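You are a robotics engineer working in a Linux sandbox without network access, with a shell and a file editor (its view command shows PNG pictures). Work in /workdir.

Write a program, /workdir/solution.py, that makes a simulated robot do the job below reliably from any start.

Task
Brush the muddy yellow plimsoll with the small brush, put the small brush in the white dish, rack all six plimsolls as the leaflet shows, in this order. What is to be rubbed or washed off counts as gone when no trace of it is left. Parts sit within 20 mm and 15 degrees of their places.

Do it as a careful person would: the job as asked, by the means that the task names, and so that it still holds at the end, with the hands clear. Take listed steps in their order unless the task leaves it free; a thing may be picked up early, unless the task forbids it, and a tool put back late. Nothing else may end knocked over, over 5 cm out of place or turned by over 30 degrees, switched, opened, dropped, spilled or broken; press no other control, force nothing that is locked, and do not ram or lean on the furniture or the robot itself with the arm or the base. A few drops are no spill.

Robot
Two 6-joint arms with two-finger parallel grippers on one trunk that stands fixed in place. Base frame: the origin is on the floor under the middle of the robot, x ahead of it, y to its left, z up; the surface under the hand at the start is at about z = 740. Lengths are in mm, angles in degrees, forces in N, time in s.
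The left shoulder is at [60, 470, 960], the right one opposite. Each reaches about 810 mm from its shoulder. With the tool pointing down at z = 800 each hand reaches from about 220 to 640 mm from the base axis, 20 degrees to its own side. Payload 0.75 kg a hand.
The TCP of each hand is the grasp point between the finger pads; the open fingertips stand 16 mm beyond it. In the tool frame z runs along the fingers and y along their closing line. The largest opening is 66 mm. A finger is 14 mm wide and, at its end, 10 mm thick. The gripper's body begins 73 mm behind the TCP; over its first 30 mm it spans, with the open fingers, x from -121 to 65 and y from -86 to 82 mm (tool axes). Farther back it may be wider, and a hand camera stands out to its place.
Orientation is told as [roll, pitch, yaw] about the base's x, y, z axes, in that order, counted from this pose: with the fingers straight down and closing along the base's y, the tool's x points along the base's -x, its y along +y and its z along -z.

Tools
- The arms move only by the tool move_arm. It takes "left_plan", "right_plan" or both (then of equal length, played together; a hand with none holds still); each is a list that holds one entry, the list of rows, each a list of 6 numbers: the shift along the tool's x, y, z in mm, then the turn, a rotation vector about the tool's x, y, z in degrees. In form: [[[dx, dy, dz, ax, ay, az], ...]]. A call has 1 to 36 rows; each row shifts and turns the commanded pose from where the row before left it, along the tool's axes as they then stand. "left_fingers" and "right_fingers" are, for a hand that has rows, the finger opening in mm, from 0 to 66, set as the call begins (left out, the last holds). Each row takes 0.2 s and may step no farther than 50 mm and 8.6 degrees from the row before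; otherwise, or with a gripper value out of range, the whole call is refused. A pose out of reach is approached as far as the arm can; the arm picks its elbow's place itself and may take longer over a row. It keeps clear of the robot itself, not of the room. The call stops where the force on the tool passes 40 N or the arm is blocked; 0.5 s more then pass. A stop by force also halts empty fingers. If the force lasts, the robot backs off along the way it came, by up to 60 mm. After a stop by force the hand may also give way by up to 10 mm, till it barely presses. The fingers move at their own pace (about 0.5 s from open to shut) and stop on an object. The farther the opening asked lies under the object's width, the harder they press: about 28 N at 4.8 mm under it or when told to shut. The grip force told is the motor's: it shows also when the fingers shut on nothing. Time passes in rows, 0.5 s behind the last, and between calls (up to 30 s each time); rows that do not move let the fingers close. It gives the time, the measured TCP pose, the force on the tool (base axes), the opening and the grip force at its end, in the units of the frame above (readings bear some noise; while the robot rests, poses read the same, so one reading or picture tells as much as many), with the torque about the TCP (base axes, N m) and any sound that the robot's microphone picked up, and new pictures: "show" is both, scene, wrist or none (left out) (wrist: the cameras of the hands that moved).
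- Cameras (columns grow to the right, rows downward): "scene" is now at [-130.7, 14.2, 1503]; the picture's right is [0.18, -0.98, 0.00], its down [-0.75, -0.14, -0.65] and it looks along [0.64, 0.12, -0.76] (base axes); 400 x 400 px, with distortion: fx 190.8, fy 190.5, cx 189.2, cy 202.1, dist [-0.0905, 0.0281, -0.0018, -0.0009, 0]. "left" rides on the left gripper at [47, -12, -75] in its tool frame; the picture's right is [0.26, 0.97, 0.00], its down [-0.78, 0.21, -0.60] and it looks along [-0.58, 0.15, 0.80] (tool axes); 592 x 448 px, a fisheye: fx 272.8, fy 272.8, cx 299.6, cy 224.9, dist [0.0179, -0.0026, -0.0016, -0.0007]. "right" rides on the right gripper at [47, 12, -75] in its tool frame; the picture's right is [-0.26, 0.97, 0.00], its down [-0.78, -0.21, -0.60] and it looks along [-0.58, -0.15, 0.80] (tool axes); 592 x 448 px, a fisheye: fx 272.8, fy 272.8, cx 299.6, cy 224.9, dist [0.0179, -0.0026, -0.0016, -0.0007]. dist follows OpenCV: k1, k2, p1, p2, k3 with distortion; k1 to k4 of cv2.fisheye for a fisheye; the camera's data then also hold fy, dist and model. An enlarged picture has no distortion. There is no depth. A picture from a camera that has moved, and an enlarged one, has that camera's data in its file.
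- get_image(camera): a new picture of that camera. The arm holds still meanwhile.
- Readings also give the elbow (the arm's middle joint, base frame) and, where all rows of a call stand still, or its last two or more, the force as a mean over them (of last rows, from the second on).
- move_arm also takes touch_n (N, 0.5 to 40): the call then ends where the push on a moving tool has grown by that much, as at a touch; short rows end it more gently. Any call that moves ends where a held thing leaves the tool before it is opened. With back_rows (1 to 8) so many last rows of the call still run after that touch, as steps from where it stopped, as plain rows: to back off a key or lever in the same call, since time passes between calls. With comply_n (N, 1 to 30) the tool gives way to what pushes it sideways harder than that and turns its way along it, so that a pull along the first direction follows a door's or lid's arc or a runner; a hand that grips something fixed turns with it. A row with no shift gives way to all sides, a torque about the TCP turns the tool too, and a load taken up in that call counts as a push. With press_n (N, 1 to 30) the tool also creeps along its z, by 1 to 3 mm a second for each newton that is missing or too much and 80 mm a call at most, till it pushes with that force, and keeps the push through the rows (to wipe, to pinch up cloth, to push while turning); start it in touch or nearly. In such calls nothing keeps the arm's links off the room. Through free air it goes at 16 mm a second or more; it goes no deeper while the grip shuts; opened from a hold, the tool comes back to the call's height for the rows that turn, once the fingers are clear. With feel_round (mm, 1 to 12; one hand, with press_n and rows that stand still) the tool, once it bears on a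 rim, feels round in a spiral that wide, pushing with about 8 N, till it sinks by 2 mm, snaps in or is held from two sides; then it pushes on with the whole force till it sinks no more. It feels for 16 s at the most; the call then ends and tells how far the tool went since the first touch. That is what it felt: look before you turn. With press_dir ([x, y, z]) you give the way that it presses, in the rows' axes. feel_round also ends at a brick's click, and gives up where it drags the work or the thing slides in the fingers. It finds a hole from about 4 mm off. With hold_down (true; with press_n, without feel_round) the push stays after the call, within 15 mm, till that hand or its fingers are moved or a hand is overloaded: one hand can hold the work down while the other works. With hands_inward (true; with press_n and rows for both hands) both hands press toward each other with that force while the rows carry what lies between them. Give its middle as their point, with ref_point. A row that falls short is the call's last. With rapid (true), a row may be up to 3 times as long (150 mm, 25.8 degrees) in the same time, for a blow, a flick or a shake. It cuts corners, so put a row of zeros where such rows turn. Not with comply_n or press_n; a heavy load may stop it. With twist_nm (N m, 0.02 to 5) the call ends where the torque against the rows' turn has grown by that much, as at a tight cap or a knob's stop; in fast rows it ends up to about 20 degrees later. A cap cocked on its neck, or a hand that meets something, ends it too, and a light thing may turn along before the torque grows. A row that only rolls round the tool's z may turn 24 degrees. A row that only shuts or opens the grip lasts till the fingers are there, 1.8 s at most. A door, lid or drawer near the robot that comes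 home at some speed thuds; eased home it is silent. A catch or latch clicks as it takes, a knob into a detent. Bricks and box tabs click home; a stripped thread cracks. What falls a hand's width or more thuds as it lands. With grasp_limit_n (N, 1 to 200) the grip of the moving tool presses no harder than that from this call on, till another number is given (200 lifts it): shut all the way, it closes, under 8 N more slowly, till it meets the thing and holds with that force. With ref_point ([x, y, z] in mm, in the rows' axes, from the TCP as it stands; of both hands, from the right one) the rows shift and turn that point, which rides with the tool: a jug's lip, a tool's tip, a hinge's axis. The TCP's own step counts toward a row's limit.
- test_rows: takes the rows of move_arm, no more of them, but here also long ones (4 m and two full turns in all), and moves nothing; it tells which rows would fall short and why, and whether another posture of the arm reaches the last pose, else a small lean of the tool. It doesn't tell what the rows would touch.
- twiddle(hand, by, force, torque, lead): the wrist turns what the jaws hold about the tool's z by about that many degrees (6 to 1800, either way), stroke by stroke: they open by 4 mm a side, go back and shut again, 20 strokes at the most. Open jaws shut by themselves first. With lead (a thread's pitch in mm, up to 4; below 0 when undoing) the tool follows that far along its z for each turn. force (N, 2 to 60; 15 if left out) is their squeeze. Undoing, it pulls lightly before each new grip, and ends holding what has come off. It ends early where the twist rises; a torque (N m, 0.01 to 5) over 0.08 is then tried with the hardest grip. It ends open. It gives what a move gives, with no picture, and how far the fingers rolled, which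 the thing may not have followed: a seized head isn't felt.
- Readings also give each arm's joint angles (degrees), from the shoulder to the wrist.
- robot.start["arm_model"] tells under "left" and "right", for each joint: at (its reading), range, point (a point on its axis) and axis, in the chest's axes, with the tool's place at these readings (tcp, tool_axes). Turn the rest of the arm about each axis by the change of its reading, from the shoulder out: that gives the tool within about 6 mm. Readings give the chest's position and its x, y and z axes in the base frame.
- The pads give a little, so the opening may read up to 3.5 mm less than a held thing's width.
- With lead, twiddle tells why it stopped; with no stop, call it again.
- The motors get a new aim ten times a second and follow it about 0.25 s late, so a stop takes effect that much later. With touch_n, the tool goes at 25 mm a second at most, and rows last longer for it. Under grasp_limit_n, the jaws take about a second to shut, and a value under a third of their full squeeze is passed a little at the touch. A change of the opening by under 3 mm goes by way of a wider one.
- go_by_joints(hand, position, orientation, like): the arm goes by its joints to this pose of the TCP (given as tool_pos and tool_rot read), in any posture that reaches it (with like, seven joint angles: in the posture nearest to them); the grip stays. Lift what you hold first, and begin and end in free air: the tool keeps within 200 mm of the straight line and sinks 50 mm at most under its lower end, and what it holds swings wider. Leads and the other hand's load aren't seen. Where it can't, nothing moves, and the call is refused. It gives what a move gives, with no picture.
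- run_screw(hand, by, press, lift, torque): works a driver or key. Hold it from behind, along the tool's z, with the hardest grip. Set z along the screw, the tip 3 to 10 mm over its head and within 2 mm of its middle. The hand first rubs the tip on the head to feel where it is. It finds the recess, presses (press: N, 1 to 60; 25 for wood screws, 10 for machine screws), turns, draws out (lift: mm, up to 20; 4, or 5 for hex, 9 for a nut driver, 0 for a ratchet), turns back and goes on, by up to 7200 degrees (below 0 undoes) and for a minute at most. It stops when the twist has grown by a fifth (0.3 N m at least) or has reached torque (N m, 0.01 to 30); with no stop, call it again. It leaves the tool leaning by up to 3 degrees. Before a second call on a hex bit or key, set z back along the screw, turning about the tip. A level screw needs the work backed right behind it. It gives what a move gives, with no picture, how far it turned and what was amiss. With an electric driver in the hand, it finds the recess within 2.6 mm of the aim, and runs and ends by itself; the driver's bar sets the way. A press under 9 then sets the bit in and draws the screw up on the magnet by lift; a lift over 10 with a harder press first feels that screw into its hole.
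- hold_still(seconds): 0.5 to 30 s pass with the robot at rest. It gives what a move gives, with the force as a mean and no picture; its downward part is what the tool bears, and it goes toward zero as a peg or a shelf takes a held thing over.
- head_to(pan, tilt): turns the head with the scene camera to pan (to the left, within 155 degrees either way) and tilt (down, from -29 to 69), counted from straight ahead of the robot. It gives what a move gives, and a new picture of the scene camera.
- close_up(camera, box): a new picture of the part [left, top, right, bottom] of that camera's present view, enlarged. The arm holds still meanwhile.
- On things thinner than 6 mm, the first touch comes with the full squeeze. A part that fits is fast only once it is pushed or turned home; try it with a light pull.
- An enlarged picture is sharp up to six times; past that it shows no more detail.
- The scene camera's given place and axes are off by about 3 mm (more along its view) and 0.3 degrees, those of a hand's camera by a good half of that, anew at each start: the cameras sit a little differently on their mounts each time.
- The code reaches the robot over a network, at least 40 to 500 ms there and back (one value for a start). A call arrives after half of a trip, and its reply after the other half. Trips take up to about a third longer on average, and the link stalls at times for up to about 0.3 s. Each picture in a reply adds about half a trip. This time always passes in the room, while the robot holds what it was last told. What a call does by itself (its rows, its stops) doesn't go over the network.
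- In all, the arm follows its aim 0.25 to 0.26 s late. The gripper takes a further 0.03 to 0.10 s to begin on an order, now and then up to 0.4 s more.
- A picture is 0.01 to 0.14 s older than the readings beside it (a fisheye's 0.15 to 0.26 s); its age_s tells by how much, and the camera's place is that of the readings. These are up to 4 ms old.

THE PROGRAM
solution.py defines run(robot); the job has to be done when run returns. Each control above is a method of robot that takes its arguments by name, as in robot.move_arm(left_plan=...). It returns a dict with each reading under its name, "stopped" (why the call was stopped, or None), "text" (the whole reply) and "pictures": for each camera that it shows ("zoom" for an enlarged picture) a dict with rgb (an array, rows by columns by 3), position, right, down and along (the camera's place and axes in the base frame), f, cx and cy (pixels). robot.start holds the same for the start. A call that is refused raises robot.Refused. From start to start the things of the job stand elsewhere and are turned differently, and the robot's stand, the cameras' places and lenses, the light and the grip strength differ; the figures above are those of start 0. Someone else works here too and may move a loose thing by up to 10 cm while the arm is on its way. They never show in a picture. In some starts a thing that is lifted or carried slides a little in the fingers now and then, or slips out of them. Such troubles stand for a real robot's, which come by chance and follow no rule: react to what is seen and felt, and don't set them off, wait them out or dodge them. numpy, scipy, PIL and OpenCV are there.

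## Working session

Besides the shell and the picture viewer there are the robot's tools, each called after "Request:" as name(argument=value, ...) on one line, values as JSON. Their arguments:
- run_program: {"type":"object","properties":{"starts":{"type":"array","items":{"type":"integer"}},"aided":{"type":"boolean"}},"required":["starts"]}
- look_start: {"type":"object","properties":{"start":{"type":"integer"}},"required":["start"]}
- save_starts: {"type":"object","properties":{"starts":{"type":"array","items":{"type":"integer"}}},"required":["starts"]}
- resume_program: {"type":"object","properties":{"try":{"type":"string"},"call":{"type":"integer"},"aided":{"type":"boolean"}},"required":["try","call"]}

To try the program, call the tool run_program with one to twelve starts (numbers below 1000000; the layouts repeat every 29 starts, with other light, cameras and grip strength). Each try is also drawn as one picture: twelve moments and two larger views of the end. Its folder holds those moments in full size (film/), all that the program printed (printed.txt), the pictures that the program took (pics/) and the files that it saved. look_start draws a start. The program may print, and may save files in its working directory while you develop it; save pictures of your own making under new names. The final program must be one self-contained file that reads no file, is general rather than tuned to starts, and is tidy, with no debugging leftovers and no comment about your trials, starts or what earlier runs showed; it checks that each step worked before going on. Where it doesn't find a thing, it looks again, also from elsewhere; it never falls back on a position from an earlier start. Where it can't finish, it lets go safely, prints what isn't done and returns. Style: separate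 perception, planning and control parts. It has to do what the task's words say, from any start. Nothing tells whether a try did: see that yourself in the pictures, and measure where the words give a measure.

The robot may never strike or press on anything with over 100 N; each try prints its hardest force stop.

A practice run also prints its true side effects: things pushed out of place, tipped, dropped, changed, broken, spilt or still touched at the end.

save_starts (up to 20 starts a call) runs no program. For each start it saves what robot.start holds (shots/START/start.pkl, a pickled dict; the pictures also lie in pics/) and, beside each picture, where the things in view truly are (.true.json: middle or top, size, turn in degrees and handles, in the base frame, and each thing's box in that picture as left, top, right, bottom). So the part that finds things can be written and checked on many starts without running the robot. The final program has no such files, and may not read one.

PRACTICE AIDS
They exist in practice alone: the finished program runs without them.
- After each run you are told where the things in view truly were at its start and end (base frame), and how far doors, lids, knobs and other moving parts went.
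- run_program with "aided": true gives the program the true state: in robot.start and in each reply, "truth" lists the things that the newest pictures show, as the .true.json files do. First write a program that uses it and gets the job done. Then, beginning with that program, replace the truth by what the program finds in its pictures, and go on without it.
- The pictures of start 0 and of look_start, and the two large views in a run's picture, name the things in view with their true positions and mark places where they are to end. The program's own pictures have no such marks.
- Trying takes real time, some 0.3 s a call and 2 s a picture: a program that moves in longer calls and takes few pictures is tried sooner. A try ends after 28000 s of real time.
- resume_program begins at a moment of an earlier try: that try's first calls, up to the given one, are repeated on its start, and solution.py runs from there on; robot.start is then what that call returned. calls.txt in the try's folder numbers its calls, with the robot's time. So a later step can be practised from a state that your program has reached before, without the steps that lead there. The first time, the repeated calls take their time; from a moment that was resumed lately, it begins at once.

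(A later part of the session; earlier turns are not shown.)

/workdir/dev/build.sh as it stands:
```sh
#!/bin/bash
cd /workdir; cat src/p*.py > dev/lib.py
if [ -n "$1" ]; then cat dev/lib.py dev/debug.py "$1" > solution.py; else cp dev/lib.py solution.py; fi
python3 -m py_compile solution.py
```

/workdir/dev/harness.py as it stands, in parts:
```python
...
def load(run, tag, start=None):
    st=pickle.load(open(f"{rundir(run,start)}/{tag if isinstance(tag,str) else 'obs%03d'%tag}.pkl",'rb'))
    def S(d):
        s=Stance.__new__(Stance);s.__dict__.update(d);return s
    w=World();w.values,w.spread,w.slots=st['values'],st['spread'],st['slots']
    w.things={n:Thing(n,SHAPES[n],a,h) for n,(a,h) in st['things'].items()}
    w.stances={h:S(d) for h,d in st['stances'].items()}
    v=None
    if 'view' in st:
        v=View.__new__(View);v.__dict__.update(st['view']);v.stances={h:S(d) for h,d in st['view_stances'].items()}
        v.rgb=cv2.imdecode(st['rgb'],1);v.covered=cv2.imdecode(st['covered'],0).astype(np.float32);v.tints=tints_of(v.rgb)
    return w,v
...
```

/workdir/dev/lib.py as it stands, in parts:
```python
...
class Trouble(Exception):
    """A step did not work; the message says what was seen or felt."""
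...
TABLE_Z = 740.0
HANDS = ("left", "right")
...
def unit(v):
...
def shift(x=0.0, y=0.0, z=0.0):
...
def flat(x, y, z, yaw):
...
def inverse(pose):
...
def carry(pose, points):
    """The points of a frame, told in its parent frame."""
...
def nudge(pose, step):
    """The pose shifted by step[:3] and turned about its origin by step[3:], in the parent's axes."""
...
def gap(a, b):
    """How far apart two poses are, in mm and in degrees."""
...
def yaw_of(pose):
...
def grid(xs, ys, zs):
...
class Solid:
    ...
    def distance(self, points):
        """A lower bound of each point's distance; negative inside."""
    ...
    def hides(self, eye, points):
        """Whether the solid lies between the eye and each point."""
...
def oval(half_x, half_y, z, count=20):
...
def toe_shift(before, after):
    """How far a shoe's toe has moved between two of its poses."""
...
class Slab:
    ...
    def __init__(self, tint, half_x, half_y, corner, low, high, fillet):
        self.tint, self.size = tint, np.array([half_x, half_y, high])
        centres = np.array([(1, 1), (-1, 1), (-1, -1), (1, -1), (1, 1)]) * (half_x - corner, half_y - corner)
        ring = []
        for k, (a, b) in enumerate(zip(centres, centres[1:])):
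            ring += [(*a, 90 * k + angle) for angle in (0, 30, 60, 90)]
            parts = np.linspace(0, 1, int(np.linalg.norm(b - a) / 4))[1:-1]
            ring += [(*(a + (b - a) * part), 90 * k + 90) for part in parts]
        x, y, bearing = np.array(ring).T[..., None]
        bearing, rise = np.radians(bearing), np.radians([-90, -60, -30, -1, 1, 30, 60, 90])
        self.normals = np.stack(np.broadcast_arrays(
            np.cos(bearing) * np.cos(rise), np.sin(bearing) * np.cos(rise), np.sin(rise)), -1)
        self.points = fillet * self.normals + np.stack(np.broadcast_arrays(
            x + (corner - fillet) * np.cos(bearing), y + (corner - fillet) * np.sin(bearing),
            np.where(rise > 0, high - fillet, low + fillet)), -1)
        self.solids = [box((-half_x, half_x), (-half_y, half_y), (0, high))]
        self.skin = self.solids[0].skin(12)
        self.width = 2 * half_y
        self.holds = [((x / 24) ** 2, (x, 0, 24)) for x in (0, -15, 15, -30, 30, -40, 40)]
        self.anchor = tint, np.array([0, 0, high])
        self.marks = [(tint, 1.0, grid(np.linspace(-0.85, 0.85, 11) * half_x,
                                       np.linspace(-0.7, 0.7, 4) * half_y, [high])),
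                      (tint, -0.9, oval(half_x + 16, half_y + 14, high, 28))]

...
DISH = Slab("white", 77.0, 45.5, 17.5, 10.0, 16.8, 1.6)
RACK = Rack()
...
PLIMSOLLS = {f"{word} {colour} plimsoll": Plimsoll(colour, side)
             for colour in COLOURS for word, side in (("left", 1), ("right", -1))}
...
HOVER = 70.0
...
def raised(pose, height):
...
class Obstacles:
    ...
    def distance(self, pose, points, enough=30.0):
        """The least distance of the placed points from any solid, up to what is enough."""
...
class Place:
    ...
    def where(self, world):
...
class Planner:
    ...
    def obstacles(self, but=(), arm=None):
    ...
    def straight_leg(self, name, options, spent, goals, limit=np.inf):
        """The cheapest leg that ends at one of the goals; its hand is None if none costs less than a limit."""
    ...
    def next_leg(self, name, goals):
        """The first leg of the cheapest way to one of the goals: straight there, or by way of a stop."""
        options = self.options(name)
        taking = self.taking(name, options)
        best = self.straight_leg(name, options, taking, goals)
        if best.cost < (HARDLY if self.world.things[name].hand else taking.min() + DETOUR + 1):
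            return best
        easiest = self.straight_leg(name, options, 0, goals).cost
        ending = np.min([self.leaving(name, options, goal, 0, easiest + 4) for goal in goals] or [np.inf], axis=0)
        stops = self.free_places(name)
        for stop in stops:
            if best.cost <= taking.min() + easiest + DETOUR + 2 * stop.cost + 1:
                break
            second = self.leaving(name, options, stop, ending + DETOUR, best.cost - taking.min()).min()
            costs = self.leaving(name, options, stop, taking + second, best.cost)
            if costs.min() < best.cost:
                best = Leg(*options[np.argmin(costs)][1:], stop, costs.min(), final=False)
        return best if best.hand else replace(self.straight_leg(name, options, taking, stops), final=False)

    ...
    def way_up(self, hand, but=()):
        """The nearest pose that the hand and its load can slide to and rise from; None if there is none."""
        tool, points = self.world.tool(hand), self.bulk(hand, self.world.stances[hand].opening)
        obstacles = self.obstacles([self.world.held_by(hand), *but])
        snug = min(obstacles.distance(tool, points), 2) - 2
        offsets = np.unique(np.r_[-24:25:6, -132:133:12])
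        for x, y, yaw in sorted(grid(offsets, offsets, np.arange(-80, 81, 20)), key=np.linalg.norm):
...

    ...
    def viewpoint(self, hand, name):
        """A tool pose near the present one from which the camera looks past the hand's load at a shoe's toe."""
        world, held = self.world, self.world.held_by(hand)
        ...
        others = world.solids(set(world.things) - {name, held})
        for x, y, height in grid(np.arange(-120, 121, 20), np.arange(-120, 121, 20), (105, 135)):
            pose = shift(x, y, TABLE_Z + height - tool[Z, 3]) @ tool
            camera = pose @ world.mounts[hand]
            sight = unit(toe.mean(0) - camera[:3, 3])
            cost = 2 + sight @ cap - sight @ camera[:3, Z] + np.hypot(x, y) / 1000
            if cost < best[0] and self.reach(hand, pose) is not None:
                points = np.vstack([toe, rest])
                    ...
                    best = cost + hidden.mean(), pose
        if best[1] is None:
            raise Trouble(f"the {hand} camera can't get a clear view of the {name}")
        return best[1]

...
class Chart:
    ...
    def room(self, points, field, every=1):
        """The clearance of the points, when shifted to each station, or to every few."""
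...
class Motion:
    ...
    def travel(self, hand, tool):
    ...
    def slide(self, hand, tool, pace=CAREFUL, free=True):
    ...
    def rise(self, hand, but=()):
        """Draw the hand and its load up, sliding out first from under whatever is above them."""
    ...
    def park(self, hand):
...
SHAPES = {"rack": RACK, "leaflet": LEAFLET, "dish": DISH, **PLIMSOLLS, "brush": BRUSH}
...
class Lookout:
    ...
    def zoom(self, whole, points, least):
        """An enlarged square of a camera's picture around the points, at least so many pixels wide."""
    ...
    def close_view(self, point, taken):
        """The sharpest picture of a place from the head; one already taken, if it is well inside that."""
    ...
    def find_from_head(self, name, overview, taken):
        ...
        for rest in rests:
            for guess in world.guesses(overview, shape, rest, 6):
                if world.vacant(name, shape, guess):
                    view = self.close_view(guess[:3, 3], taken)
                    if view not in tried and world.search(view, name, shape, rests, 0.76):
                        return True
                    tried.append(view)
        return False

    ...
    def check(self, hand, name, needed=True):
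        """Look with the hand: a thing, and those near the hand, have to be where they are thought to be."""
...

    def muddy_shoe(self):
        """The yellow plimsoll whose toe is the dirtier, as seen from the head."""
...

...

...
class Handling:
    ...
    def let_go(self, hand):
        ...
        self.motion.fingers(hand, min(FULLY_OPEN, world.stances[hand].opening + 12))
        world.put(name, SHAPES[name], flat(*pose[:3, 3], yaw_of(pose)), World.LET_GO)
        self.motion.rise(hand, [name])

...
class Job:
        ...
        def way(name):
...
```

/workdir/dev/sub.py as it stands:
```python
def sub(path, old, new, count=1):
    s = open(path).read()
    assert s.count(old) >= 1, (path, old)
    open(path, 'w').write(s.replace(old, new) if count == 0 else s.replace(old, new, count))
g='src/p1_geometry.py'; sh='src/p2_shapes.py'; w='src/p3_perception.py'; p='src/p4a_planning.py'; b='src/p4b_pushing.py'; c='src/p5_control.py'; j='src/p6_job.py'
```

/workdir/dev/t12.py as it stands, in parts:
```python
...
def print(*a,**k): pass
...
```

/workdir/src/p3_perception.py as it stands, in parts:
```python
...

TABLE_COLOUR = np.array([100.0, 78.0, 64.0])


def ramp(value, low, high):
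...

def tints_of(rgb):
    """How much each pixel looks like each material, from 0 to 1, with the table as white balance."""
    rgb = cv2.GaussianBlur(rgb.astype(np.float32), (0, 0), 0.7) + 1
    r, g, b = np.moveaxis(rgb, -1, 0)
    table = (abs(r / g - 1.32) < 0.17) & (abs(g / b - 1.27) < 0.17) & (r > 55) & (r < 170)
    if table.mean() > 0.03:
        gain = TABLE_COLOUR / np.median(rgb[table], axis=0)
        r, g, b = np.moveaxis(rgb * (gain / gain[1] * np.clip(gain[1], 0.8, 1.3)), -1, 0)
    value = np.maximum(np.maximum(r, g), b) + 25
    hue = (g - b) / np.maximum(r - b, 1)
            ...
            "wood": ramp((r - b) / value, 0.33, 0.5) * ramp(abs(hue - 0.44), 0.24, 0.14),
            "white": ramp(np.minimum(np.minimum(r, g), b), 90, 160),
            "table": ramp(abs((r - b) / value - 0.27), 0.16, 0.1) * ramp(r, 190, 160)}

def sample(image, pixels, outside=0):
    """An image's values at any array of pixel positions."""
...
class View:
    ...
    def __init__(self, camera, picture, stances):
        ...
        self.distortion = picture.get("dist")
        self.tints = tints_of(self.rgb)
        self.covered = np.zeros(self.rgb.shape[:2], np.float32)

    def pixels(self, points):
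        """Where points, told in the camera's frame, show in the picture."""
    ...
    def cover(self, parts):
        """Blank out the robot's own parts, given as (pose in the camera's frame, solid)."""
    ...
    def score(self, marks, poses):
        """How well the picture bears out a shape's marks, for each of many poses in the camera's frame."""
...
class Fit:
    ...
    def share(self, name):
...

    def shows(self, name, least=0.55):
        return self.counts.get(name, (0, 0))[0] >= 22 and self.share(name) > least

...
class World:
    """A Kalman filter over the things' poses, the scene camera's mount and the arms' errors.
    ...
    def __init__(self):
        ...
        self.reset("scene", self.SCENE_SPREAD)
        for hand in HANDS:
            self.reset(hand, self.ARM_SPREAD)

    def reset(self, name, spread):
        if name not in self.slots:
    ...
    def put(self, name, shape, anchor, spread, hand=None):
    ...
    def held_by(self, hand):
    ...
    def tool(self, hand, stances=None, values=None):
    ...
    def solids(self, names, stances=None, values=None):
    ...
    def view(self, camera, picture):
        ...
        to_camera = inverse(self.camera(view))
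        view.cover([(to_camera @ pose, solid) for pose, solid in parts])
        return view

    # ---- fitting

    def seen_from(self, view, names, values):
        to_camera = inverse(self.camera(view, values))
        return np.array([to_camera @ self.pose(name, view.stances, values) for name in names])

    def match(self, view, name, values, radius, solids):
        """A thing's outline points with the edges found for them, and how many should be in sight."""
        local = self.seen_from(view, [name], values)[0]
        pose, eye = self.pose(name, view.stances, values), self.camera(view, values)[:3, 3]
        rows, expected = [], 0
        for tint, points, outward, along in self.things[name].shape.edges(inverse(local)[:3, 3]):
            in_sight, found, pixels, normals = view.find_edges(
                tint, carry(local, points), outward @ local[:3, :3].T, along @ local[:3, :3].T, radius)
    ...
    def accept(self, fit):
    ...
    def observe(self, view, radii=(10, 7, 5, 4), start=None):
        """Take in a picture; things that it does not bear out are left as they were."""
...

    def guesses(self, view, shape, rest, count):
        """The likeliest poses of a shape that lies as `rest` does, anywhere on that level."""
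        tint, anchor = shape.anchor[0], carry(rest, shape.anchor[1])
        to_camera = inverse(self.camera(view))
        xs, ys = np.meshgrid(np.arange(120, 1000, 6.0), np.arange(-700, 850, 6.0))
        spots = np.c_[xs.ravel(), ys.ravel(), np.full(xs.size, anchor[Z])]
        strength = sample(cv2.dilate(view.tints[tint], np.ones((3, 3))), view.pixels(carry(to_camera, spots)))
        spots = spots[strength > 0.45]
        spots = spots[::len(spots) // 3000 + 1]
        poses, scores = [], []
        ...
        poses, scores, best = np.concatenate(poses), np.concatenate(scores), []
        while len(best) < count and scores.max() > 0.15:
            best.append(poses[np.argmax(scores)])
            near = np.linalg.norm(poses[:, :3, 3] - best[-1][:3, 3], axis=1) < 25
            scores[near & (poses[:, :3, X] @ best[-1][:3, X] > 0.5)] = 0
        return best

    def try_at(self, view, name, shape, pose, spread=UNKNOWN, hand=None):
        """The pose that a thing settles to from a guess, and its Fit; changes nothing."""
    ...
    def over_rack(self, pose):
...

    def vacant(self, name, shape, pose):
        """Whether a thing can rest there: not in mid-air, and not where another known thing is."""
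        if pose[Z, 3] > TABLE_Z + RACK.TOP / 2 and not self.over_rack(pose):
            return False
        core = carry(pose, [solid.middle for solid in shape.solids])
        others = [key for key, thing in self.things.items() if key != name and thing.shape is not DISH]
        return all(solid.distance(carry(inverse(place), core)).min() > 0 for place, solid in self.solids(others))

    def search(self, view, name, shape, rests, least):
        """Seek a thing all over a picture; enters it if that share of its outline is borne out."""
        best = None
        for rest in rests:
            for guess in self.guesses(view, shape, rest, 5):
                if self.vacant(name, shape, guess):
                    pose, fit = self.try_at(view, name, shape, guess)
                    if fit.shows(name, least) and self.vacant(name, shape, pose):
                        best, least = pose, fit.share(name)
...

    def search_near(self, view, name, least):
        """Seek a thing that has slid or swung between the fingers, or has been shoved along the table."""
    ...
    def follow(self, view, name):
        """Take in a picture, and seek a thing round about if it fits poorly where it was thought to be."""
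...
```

View /workdir/dev/m.png

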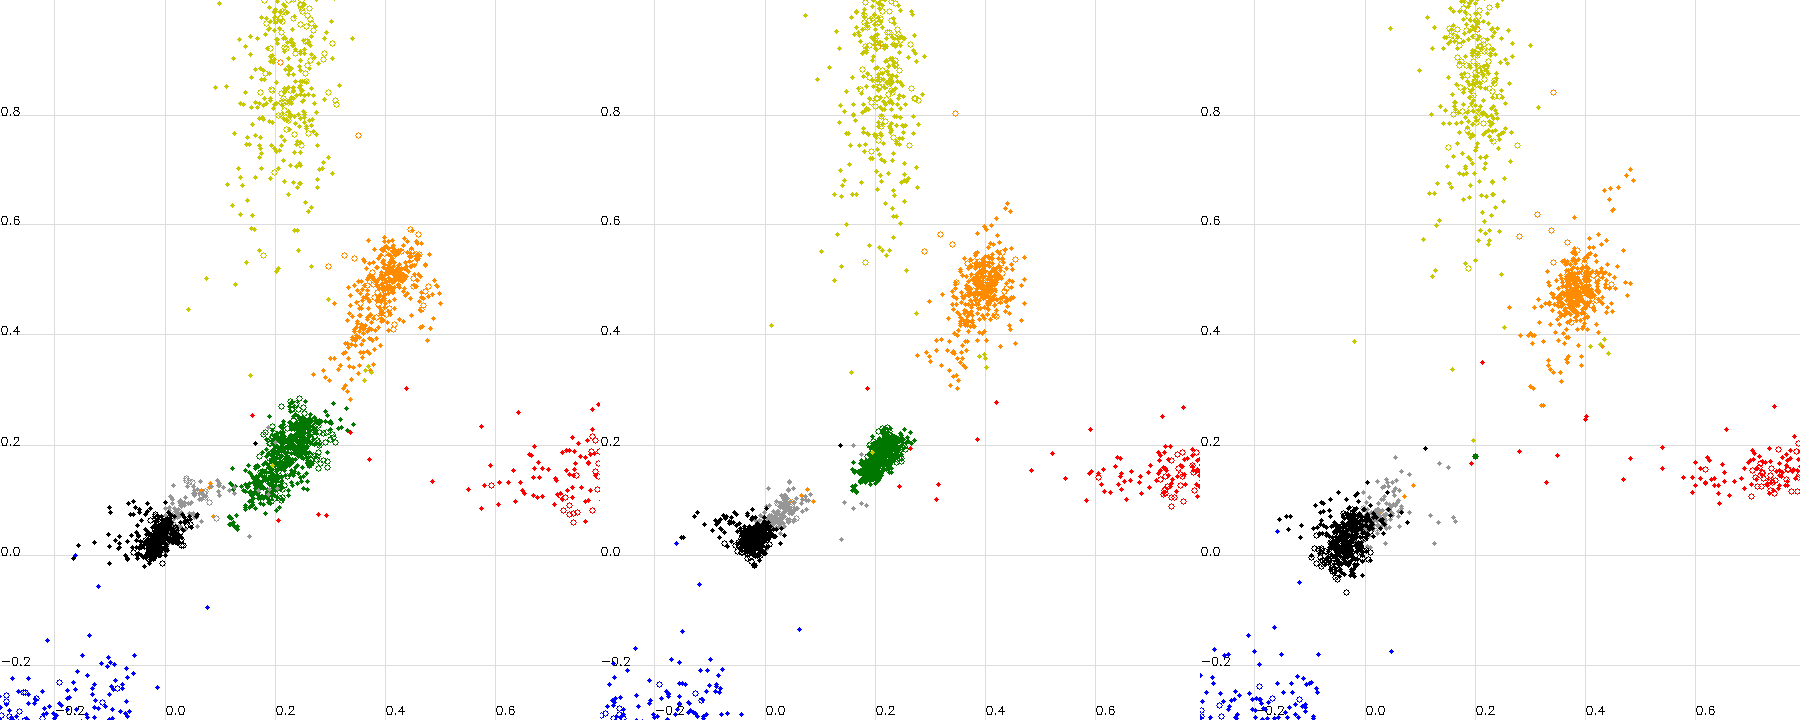

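```bash
cd /workdir; grep -n '"table"' src/*.py; cat > /tmp/e.py <<'EOF'
exec(open('dev/sub.py').read())
sub(w,'''def tints_of(rgb):
    """How much each pixel looks like each material, from 0 to 1, with the table as white balance."""
    rgb = cv2.GaussianBlur(rgb.astype(np.float32), (0, 0), 0.7) + 1
    r, g, b = np.moveaxis(rgb, -1, 0)
    table = (abs(r / g - 1.32) < 0.17) & (abs(g / b - 1.27) < 0.17) & (r > 55) & (r < 170)
    if table.mean() > 0.03:
        gain = TABLE_COLOUR / np.median(rgb[table], axis=0)
        r, g, b = np.moveaxis(rgb * (gain / gain[1] * np.clip(gain[1], 0.8, 1.3)), -1, 0)
''','''def tints_of(rgb, table):
    """How much each pixel looks like each material, from 0 to 1, with the table's colour as white balance."""
    gain = TABLE_COLOUR / (table + 1)
    gain = np.clip(gain / gain[1], 0.87, 1.15) * np.clip(gain[1], 0.8, 1.3)
    r, g, b = np.moveaxis((cv2.GaussianBlur(rgb.astype(np.float32), (0, 0), 0.7) + 1) * gain, -1, 0)
''')
sub(w,'''ramp(np.minimum(np.minimum(r, g), b), 90, 160),
            "table": ramp(abs((r - b) / value - 0.27), 0.16, 0.1) * ramp(r, 190, 160)}''','''ramp(np.minimum(np.minimum(r, g), b), 90, 160)}''')
sub(w,"TABLE_COLOUR = np.array([100.0, 78.0, 64.0])\n","TABLE_COLOUR = np.array([100.0, 79.0, 65.0])\nTABLE_TOP = grid(np.arange(200, 600, 9), np.arange(-400, 620, 9), [TABLE_Z])\n")
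sub(w,'''        self.tints = tints_of(self.rgb)
        self.covered = np.zeros(self.rgb.shape[:2], np.float32)
''','''        self.tints, self.covered = None, None
''')
sub(w,'''        view.cover([(to_camera @ pose, solid) for pose, solid in parts])
        return view
''','''        view.cover([(to_camera @ pose, solid) for pose, solid in parts])
        view.tints = tints_of(view.rgb, self.table_colour(view))
        return view

    def table_colour(self, view):
        """The colour of the bare table in a picture."""
        camera = self.camera(view)
        points = TABLE_TOP[(TABLE_TOP - camera[:3, 3]) @ camera[:3, Z] > 0]
        points = points[sample(view.covered, view.pixels(carry(inverse(camera), points)), 1) == 0]
        points = points[::len(points) // 600 + 1]
        for pose, solid in self.solids(self.things, view.stances):
            points = points[~solid.hides(carry(inverse(pose), camera[:3, 3]), carry(inverse(pose), points))]
        if len(points) < 12:
            return TABLE_COLOUR
        return np.median(sample(view.rgb, view.pixels(carry(inverse(camera), points))), axis=0)
''')
# search
sub(w,'''    def vacant(self, name, shape, pose):
        """Whether a thing can rest there: not in mid-air, and not where another known thing is."""
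        if pose[Z, 3] > TABLE_Z + RACK.TOP / 2 and not self.over_rack(pose):
            return False
        core = carry(pose, [solid.middle for solid in shape.solids])
        others = [key for key, thing in self.things.items() if key != name and thing.shape is not DISH]
        return all(solid.distance(carry(inverse(place), core)).min() > 0 for place, solid in self.solids(others))
''','''    def vacant(self, name, shape, pose):
        """Whether a thing can rest there: not in mid-air, and not where another known thing is."""
        if pose[Z, 3] > TABLE_Z + RACK.TOP / 2 and not self.over_rack(pose):
            return False
        core = carry(pose, [solid.middle for solid in shape.solids])
        others = [key for key in self.things if key != name and {key, name} != {"brush", "dish"}]
        return all(solid.distance(carry(inverse(place), core)).min() > 0 for place, solid in self.solids(others))

    def plausible(self, view, name, shape, pose):
        """Whether a thing whose outline fits at a pose also has its colours there, and room."""
        on_it = [mark for mark in shape.marks if mark[1] == 1]
        placed = carry(inverse(self.camera(view)) @ pose, on_it[0][2])
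        if sample(view.tints[on_it[0][0]], view.pixels(placed)).mean() < 0.3:
            return False
        return self.vacant(name, shape, pose)
''')
sub(p,'''        obstacles = self.obstacles([self.world.held_by(hand), *but])''','''        obstacles = self.obstacles([self.world.held_by(hand), "dish", *but])''')
sub(c,'''        world.put(name, SHAPES[name], flat(*pose[:3, 3], yaw_of(pose)), World.LET_GO)
        self.motion.rise(hand, [name])''','''        world.put(name, SHAPES[name], flat(*pose[:3, 3], yaw_of(pose)), World.LET_GO)
        self.motion.slide(hand, raised(world.tool(hand), HOVER))''')
sub(p,'''        return best if best.hand else replace(self.straight_leg(name, options, taking, stops), final=False)''',
'''        if best.hand or np.isinf(easiest):
            return best
        stops = [stop for stop in stops if max(gap(stop.where(self.world), self.world.pose(name))) > 40]
        return replace(self.straight_leg(name, options, taking, stops), final=False)''')
EOF
python /tmp/e.py; cat > dev/t27.py <<'EOF'
exec(open('/workdir/dev/harness.py').read())
for tag,name in [('obs053','dish'),('obs065','dish'),('srch015','dish')]:
    w,v=load(24,tag,31)
    for n in ('dish',): w.things.pop(n,None)
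    if tag=='obs053': w.things.pop('brush',None)
    for g_ in w.guesses(v,DISH,shift(z=740),6):
        pose,fit=w.try_at(v,name,DISH,g_)
        print(tag,pose[:3,3],yaw_of(pose).round(),fit.counts,w.vacant(name,DISH,pose),[v.score([m],(inverse(w.camera(v))@pose)[None]) for m in DISH.marks])
EOF
sed -i 's/v.tints=tints_of(v.rgb)/v.tints=tints_of(v.rgb,w.table_colour(v))/' dev/harness.py; ./dev/build.sh dev/e0.py; python dev/t27.py
```

```text
src/p3_perception.py:28:            "table": ramp(abs((r - b) / value - 0.27), 0.16, 0.1) * ramp(r, 190, 160)}
obs053 [ 201.8 -237.2  740. ] -24.0 {'dish': (31, 46)} True [array([0.6], dtype=float32), array([-0.], dtype=float32)]
obs053 [211.  -15.1 740. ] -41.0 {'dish': (31, 31)} True [array([0.7], dtype=float32), array([-0.1], dtype=float32)]
obs053 [186. 314. 740.] -90.0 {'dish': (0, 0)} True [array([0.8], dtype=float32), array([-0.2], dtype=float32)]
obs053 [209.8 -14.6 740. ] -41.0 {'dish': (28, 31)} True [array([0.7], dtype=float32), array([-0.], dtype=float32)]
obs053 [198. 290. 740.] -70.0 {'dish': (0, 0)} True [array([0.8], dtype=float32), array([-0.2], dtype=float32)]
obs053 [180. 344. 740.] -80.0 {'dish': (0, 0)} True [array([0.8], dtype=float32), array([-0.2], dtype=float32)]
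obs065 [681.8  42.7 740. ] -93.0 {'dish': (33, 41)} True [array([0.9], dtype=float32), array([-0.6], dtype=float32)]
obs065 [712.   -2.8 740. ] -2.0 {'dish': (6, 9)} False [array([0.9], dtype=float32), array([-0.4], dtype=float32)]
obs065 [742.2   0.3 740. ] -9.0 {'dish': (14, 25)} False [array([0.9], dtype=float32), array([-0.5], dtype=float32)]
obs065 [906.  20. 740.] 0.0 {'dish': (0, 0)} True [array([1.], dtype=float32), array([-0.5], dtype=float32)]
obs065 [710.9  30.  740. ] 40.0 {'dish': (6, 17)} False [array([0.9], dtype=float32), array([-0.5], dtype=float32)]
obs065 [704.9  17.1 740. ] -31.0 {'dish': (2, 15)} False [array([0.9], dtype=float32), array([-0.5], dtype=float32)]
srch015 [715.  182.9 740. ] 81.0 {'dish': (25, 34)} False [array([0.9], dtype=float32), array([-0.3], dtype=float32)]
srch015 [676.1  25.3 740. ] 81.0 {'dish': (4, 45)} True [array([0.9], dtype=float32), array([-0.3], dtype=float32)]
srch015 [683.   45.7 740. ] -99.0 {'dish': (15, 29)} True [array([0.9], dtype=float32), array([-0.4], dtype=float32)]
srch015 [710.5 157.2 740. ] -99.0 {'dish': (30, 40)} False [array([1.], dtype=float32), array([-0.4], dtype=float32)]
srch015 [894. 206. 740.] -80.0 {'dish': (0, 0)} True [array([1.], dtype=float32), array([-0.3], dtype=float32)]
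srch015 [911.4  26.1 740. ] -83.0 {'dish': (4, 13)} True [array([0.9], dtype=float32), array([-0.4], dtype=float32)]
```

```bash
cd /workdir; cat > /tmp/e.py <<'EOF'
exec(open('dev/sub.py').read())
s=open(w).read(); i=s.index('    def vacant(self'); k=s.index('    def search_near(')
open(w,'w').write(s[:i]+'''    def vacant(self, name, shape, pose, overlap):
        """Whether a thing can rest there: not in mid-air, and not where another known thing is."""
        if pose[Z, 3] > TABLE_Z + RACK.TOP / 2 + 10 and not self.over_rack(pose):
            return False
        points = carry(pose, np.vstack([np.vstack([solid.middle, solid.corners]) for solid in shape.solids]))
        others = [key for key in self.things if key != name and {key, name} != {"brush", "dish"}]
        return all(solid.distance(carry(inverse(place), points)).min() > -overlap
                   for place, solid in self.solids(others))

    def search(self, view, name, shape, rests, least):
        """Seek a thing all over a picture; enters it if that share of its outline is borne out."""
        best = None
        for rest in rests:
            for guess in self.guesses(view, name, shape, rest):
                pose, fit = self.try_at(view, name, shape, guess)
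                if fit.shows(name, least, 32) and self.vacant(name, shape, pose, 7):
                    best, least = pose, fit.share(name)
        if best is not None:
            self.put(name, shape, best, self.FOUND)
            self.accept(self.fit(view, [name], (5, 4)))
        return best is not None

'''+s[k:])
sub(w,'''    def shows(self, name, least=0.55):
        return self.counts.get(name, (0, 0))[0] >= 22 and''','''    def shows(self, name, least=0.55, points=22):
        return self.counts.get(name, (0, 0))[0] >= points and''')
sub(w,'''    def guesses(self, view, shape, rest, count):
        """The likeliest poses of a shape that lies as `rest` does, anywhere on that level."""
        tint, anchor = shape.anchor[0], carry(rest, shape.anchor[1])
        to_camera = inverse(self.camera(view))
''','''    def guesses(self, view, name, shape, rest, count=5):
        """The likeliest poses of a shape that lies as `rest` does, in the free room on that level."""
        tint, anchor = shape.anchor[0], carry(rest, shape.anchor[1])
        camera = self.camera(view)
        to_camera = inverse(camera)
''')
sub(w,"        spots = spots[strength > 0.45]\n","        spots = spots[(strength > 0.45) & (unit(camera[:3, 3] - spots)[:, Z] > 0.4)]\n")
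sub(w,'''        while len(best) < count and scores.max() > 0.15:
            best.append(poses[np.argmax(scores)])
            near = np.linalg.norm(poses[:, :3, 3] - best[-1][:3, 3], axis=1) < 25
            scores[near & (poses[:, :3, X] @ best[-1][:3, X] > 0.5)] = 0
        return best
''','''        for _ in range(12 * count):
            pose = poses[np.argmax(scores)]
            if len(best) == count or scores.max() < 0.15:
                break
            free = self.vacant(name, shape, pose, 12)
            best += [pose] * free
            near = np.linalg.norm(poses[:, :3, 3] - pose[:3, 3], axis=1) < (25 if free else 10)
            scores[near & (poses[:, :3, X] @ pose[:3, X] > 0.5)] = 0
        return best
''')
sub(c,'''            for guess in world.guesses(overview, shape, rest, 6):
                if world.vacant(name, shape, guess):
                    view = self.close_view(guess[:3, 3], taken)
                    if view not in tried and world.search(view, name, shape, rests, 0.76):
                        return True
                    tried.append(view)
''','''            for guess in world.guesses(overview, name, shape, rest):
                view = self.close_view(guess[:3, 3], taken)
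                if view not in tried and world.search(view, name, shape, rests, 0.76):
                    return True
                tried.append(view)
''')
sub(sh,'''        self.marks = [(tint, 1.0, grid(np.linspace(-0.85, 0.85, 11) * half_x,
                                       np.linspace(-0.7, 0.7, 4) * half_y, [high])),
''','''        self.marks = [(tint, 1.0, oval(half_x - 7, half_y - 6, high, 36)),
''')
# viewpoints
sub(p,'''        for x, y, height in grid(np.arange(-120, 121, 20), np.arange(-120, 121, 20), (105, 135)):
            pose = shift(x, y, TABLE_Z + height - tool[Z, 3]) @ tool
''','''        for yaw, x, y, height in grid((0, 40, -40), np.arange(-120, 121, 20), np.arange(-120, 121, 20), (105, 135)):
            pose = nudge(tool, np.array([x, y, TABLE_Z + height - tool[Z, 3], 0, 0, yaw]))
''')
sub(p,"+ np.hypot(x, y) / 1000\n","+ np.hypot(x, y) / 1000 + abs(yaw) / 200\n")
sub(p,'''        if best[1] is None:
            raise Trouble(f"the {hand} camera can't get a clear view of the {name}")
''','')
sub(p,'''"""A tool pose near the present one from which the camera looks past the hand's load at a shoe's toe."""''','''"""A tool pose nearby from which the camera looks past the hand's load at a shoe's toe, or None."""''')
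s=open(c).read(); i=s.index('    def muddy_shoe(self'); k=s.index('\n\n# ====',i)
open(c,'w').write(s[:i]+'''    def mud_from_head(self, name):
        """How much mud the head's camera sees on a shoe's toe, with the hands out of the way."""
        for hand in HANDS:
            self.motion.park(hand)
        view = self.close_view(self.world.pose(name)[:3, 3], [])
        if not self.world.follow(view, name).shows(name):
            raise Trouble(f"the {name} is not where it was")
        return self.world.mud(view, name)

    def mud(self, hand, name):
        """Find where a shoe has got to, and how much mud there is on its toe: with a hand's camera if it can."""
        world = self.world
        for _ in range(2):
            expected, viewpoint = world.pose(name), self.planner.viewpoint(hand, name)
            if viewpoint is None:
                break
            self.motion.travel(hand, viewpoint)
            whole = self.check(hand, name)
            close = self.zoom(whole, carry(world.pose(name), grid((5, 90), (-40, 40), [27])), 75)
            if world.observe(close).shows(name) and toe_shift(expected, world.pose(name)) < 10:
                return world.mud(close, name)
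        return self.mud_from_head(name)
'''+s[k:])
sub(j,'''            for hand in HANDS:
                self.motion.park(hand)
            self.muddy = self.lookout.muddy_shoe()
''','''            yellow = [name for name, shoe in PLIMSOLLS.items() if shoe.colour == "yellow"]
            self.muddy = max(yellow, key=self.lookout.mud_from_head)
''')
EOF
python /tmp/e.py; ./dev/build.sh dev/e0.py; cat > dev/t27.py <<'EOF'
exec(open('/workdir/dev/harness.py').read())
for tag,name in [('obs053','dish'),('obs065','dish'),('srch015','dish'),('obs061','dish')]:
    w,v=load(24,tag,31)
    for n in ('dish',): w.things.pop(n,None)
    if tag=='obs053': w.things.pop('brush',None)
    t0=time.time()
    for g_ in w.guesses(v,name,DISH,shift(z=740)):
        pose,fit=w.try_at(v,name,DISH,g_)
        print(tag,pose[:3,3],yaw_of(pose).round(),fit.counts,w.vacant(name,DISH,pose,7),[v.score([m],(inverse(w.camera(v))@pose)[None]) for m in DISH.marks],time.time()-t0)
w,v=load(24,19,30);print(w.observe(v).counts)
w,v=load(24,30,30);print(w.observe(v).counts)
EOF
python dev/t27.py
```

```text
obs053 [ 217.4 -220.7  740. ] 1.0 {'dish': (10, 52)} True [array([0.4], dtype=float32), array([-0.1], dtype=float32)] 0.19517922401428223
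obs053 [ 207.7 -240.2  740. ] -24.0 {'dish': (29, 45)} True [array([0.4], dtype=float32), array([-0.1], dtype=float32)] 0.2753469944000244
obs053 [ 447.1 -245.9  740. ] -67.0 {'dish': (3, 75)} True [array([0.4], dtype=float32), array([-0.1], dtype=float32)] 0.35807251930236816
obs053 [ 424.5 -252.5  740. ] 24.0 {'dish': (12, 82)} True [array([0.5], dtype=float32), array([-0.1], dtype=float32)] 0.4403080940246582
obs053 [ 439.  -303.2  740. ] 55.0 {'dish': (4, 62)} True [array([0.4], dtype=float32), array([-0.1], dtype=float32)] 0.5219104290008545
obs065 [568.  240.7 740. ] 71.0 {'dish': (6, 12)} True [array([0.1], dtype=float32), array([-0.2], dtype=float32)] 0.4948151111602783
obs065 [624.  40. 740.] -84.0 {'dish': (4, 12)} True [array([0.8], dtype=float32), array([-0.4], dtype=float32)] 0.5742266178131104
obs065 [678.6  52.7 740.1] 75.0 {'dish': (8, 28)} False [array([1.], dtype=float32), array([-0.7], dtype=float32)] 0.6534914970397949
obs065 [607.4  28.6 740. ] -51.0 {'dish': (12, 32)} True [array([0.5], dtype=float32), array([-0.4], dtype=float32)] 0.7332029342651367
obs065 [674.3  21.9 740. ] -64.0 {'dish': (6, 29)} False [array([0.7], dtype=float32), array([-0.5], dtype=float32)] 0.8122673034667969
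srch015 [906.6  29.7 740. ] 81.0 {'dish': (5, 11)} True [array([1.], dtype=float32), array([-0.3], dtype=float32)] 0.8951358795166016
srch015 [912.  38. 740.] -90.0 {'dish': (0, 0)} False [array([0.9], dtype=float32), array([-0.4], dtype=float32)] 0.932382345199585
obs061 [ 425.2 -271.6  740. ] 1.0 {'dish': (54, 91)} True [array([0.8], dtype=float32), array([0.], dtype=float32)] 0.13051295280456543
obs061 [ 393.7 -304.   740. ] -90.0 {'dish': (31, 85)} True [array([0.4], dtype=float32), array([-0.1], dtype=float32)] 0.17755460739135742
obs061 [ 428.8 -257.6  740. ] -34.0 {'dish': (9, 82)} True [array([0.5], dtype=float32), array([-0.1], dtype=float32)] 0.22513890266418457
obs061 [ 456.4 -241.2  740. ] -90.0 {'dish': (32, 84)} True [array([0.2], dtype=float32), array([-0.1], dtype=float32)] 0.2713475227355957
obs061 [ 403.2 -239.3  740. ] 56.0 {'dish': (8, 77)} True [array([0.4], dtype=float32), array([-0.1], dtype=float32)] 0.3176610469818115
{'rack': (1, 13), 'leaflet': (0, 6), 'dish': (33, 33), 'left red plimsoll': (0, 11), 'right red plimsoll': (0, 0), 'left yellow plimsoll': (0, 0), 'right yellow plimsoll': (0, 0), 'left blue plimsoll': (31, 35), 'right blue plimsoll': (0, 0), 'brush': (30, 30)}
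{'rack': (0, 6), 'leaflet': (0, 4), 'dish': (34, 34), 'left red plimsoll': (0, 8), 'right red plimsoll': (0, 0), 'left yellow plimsoll': (0, 0), 'right yellow plimsoll': (0, 0), 'left blue plimsoll': (34, 42), 'right blue plimsoll': (0, 0), 'brush': (30, 30)}
```

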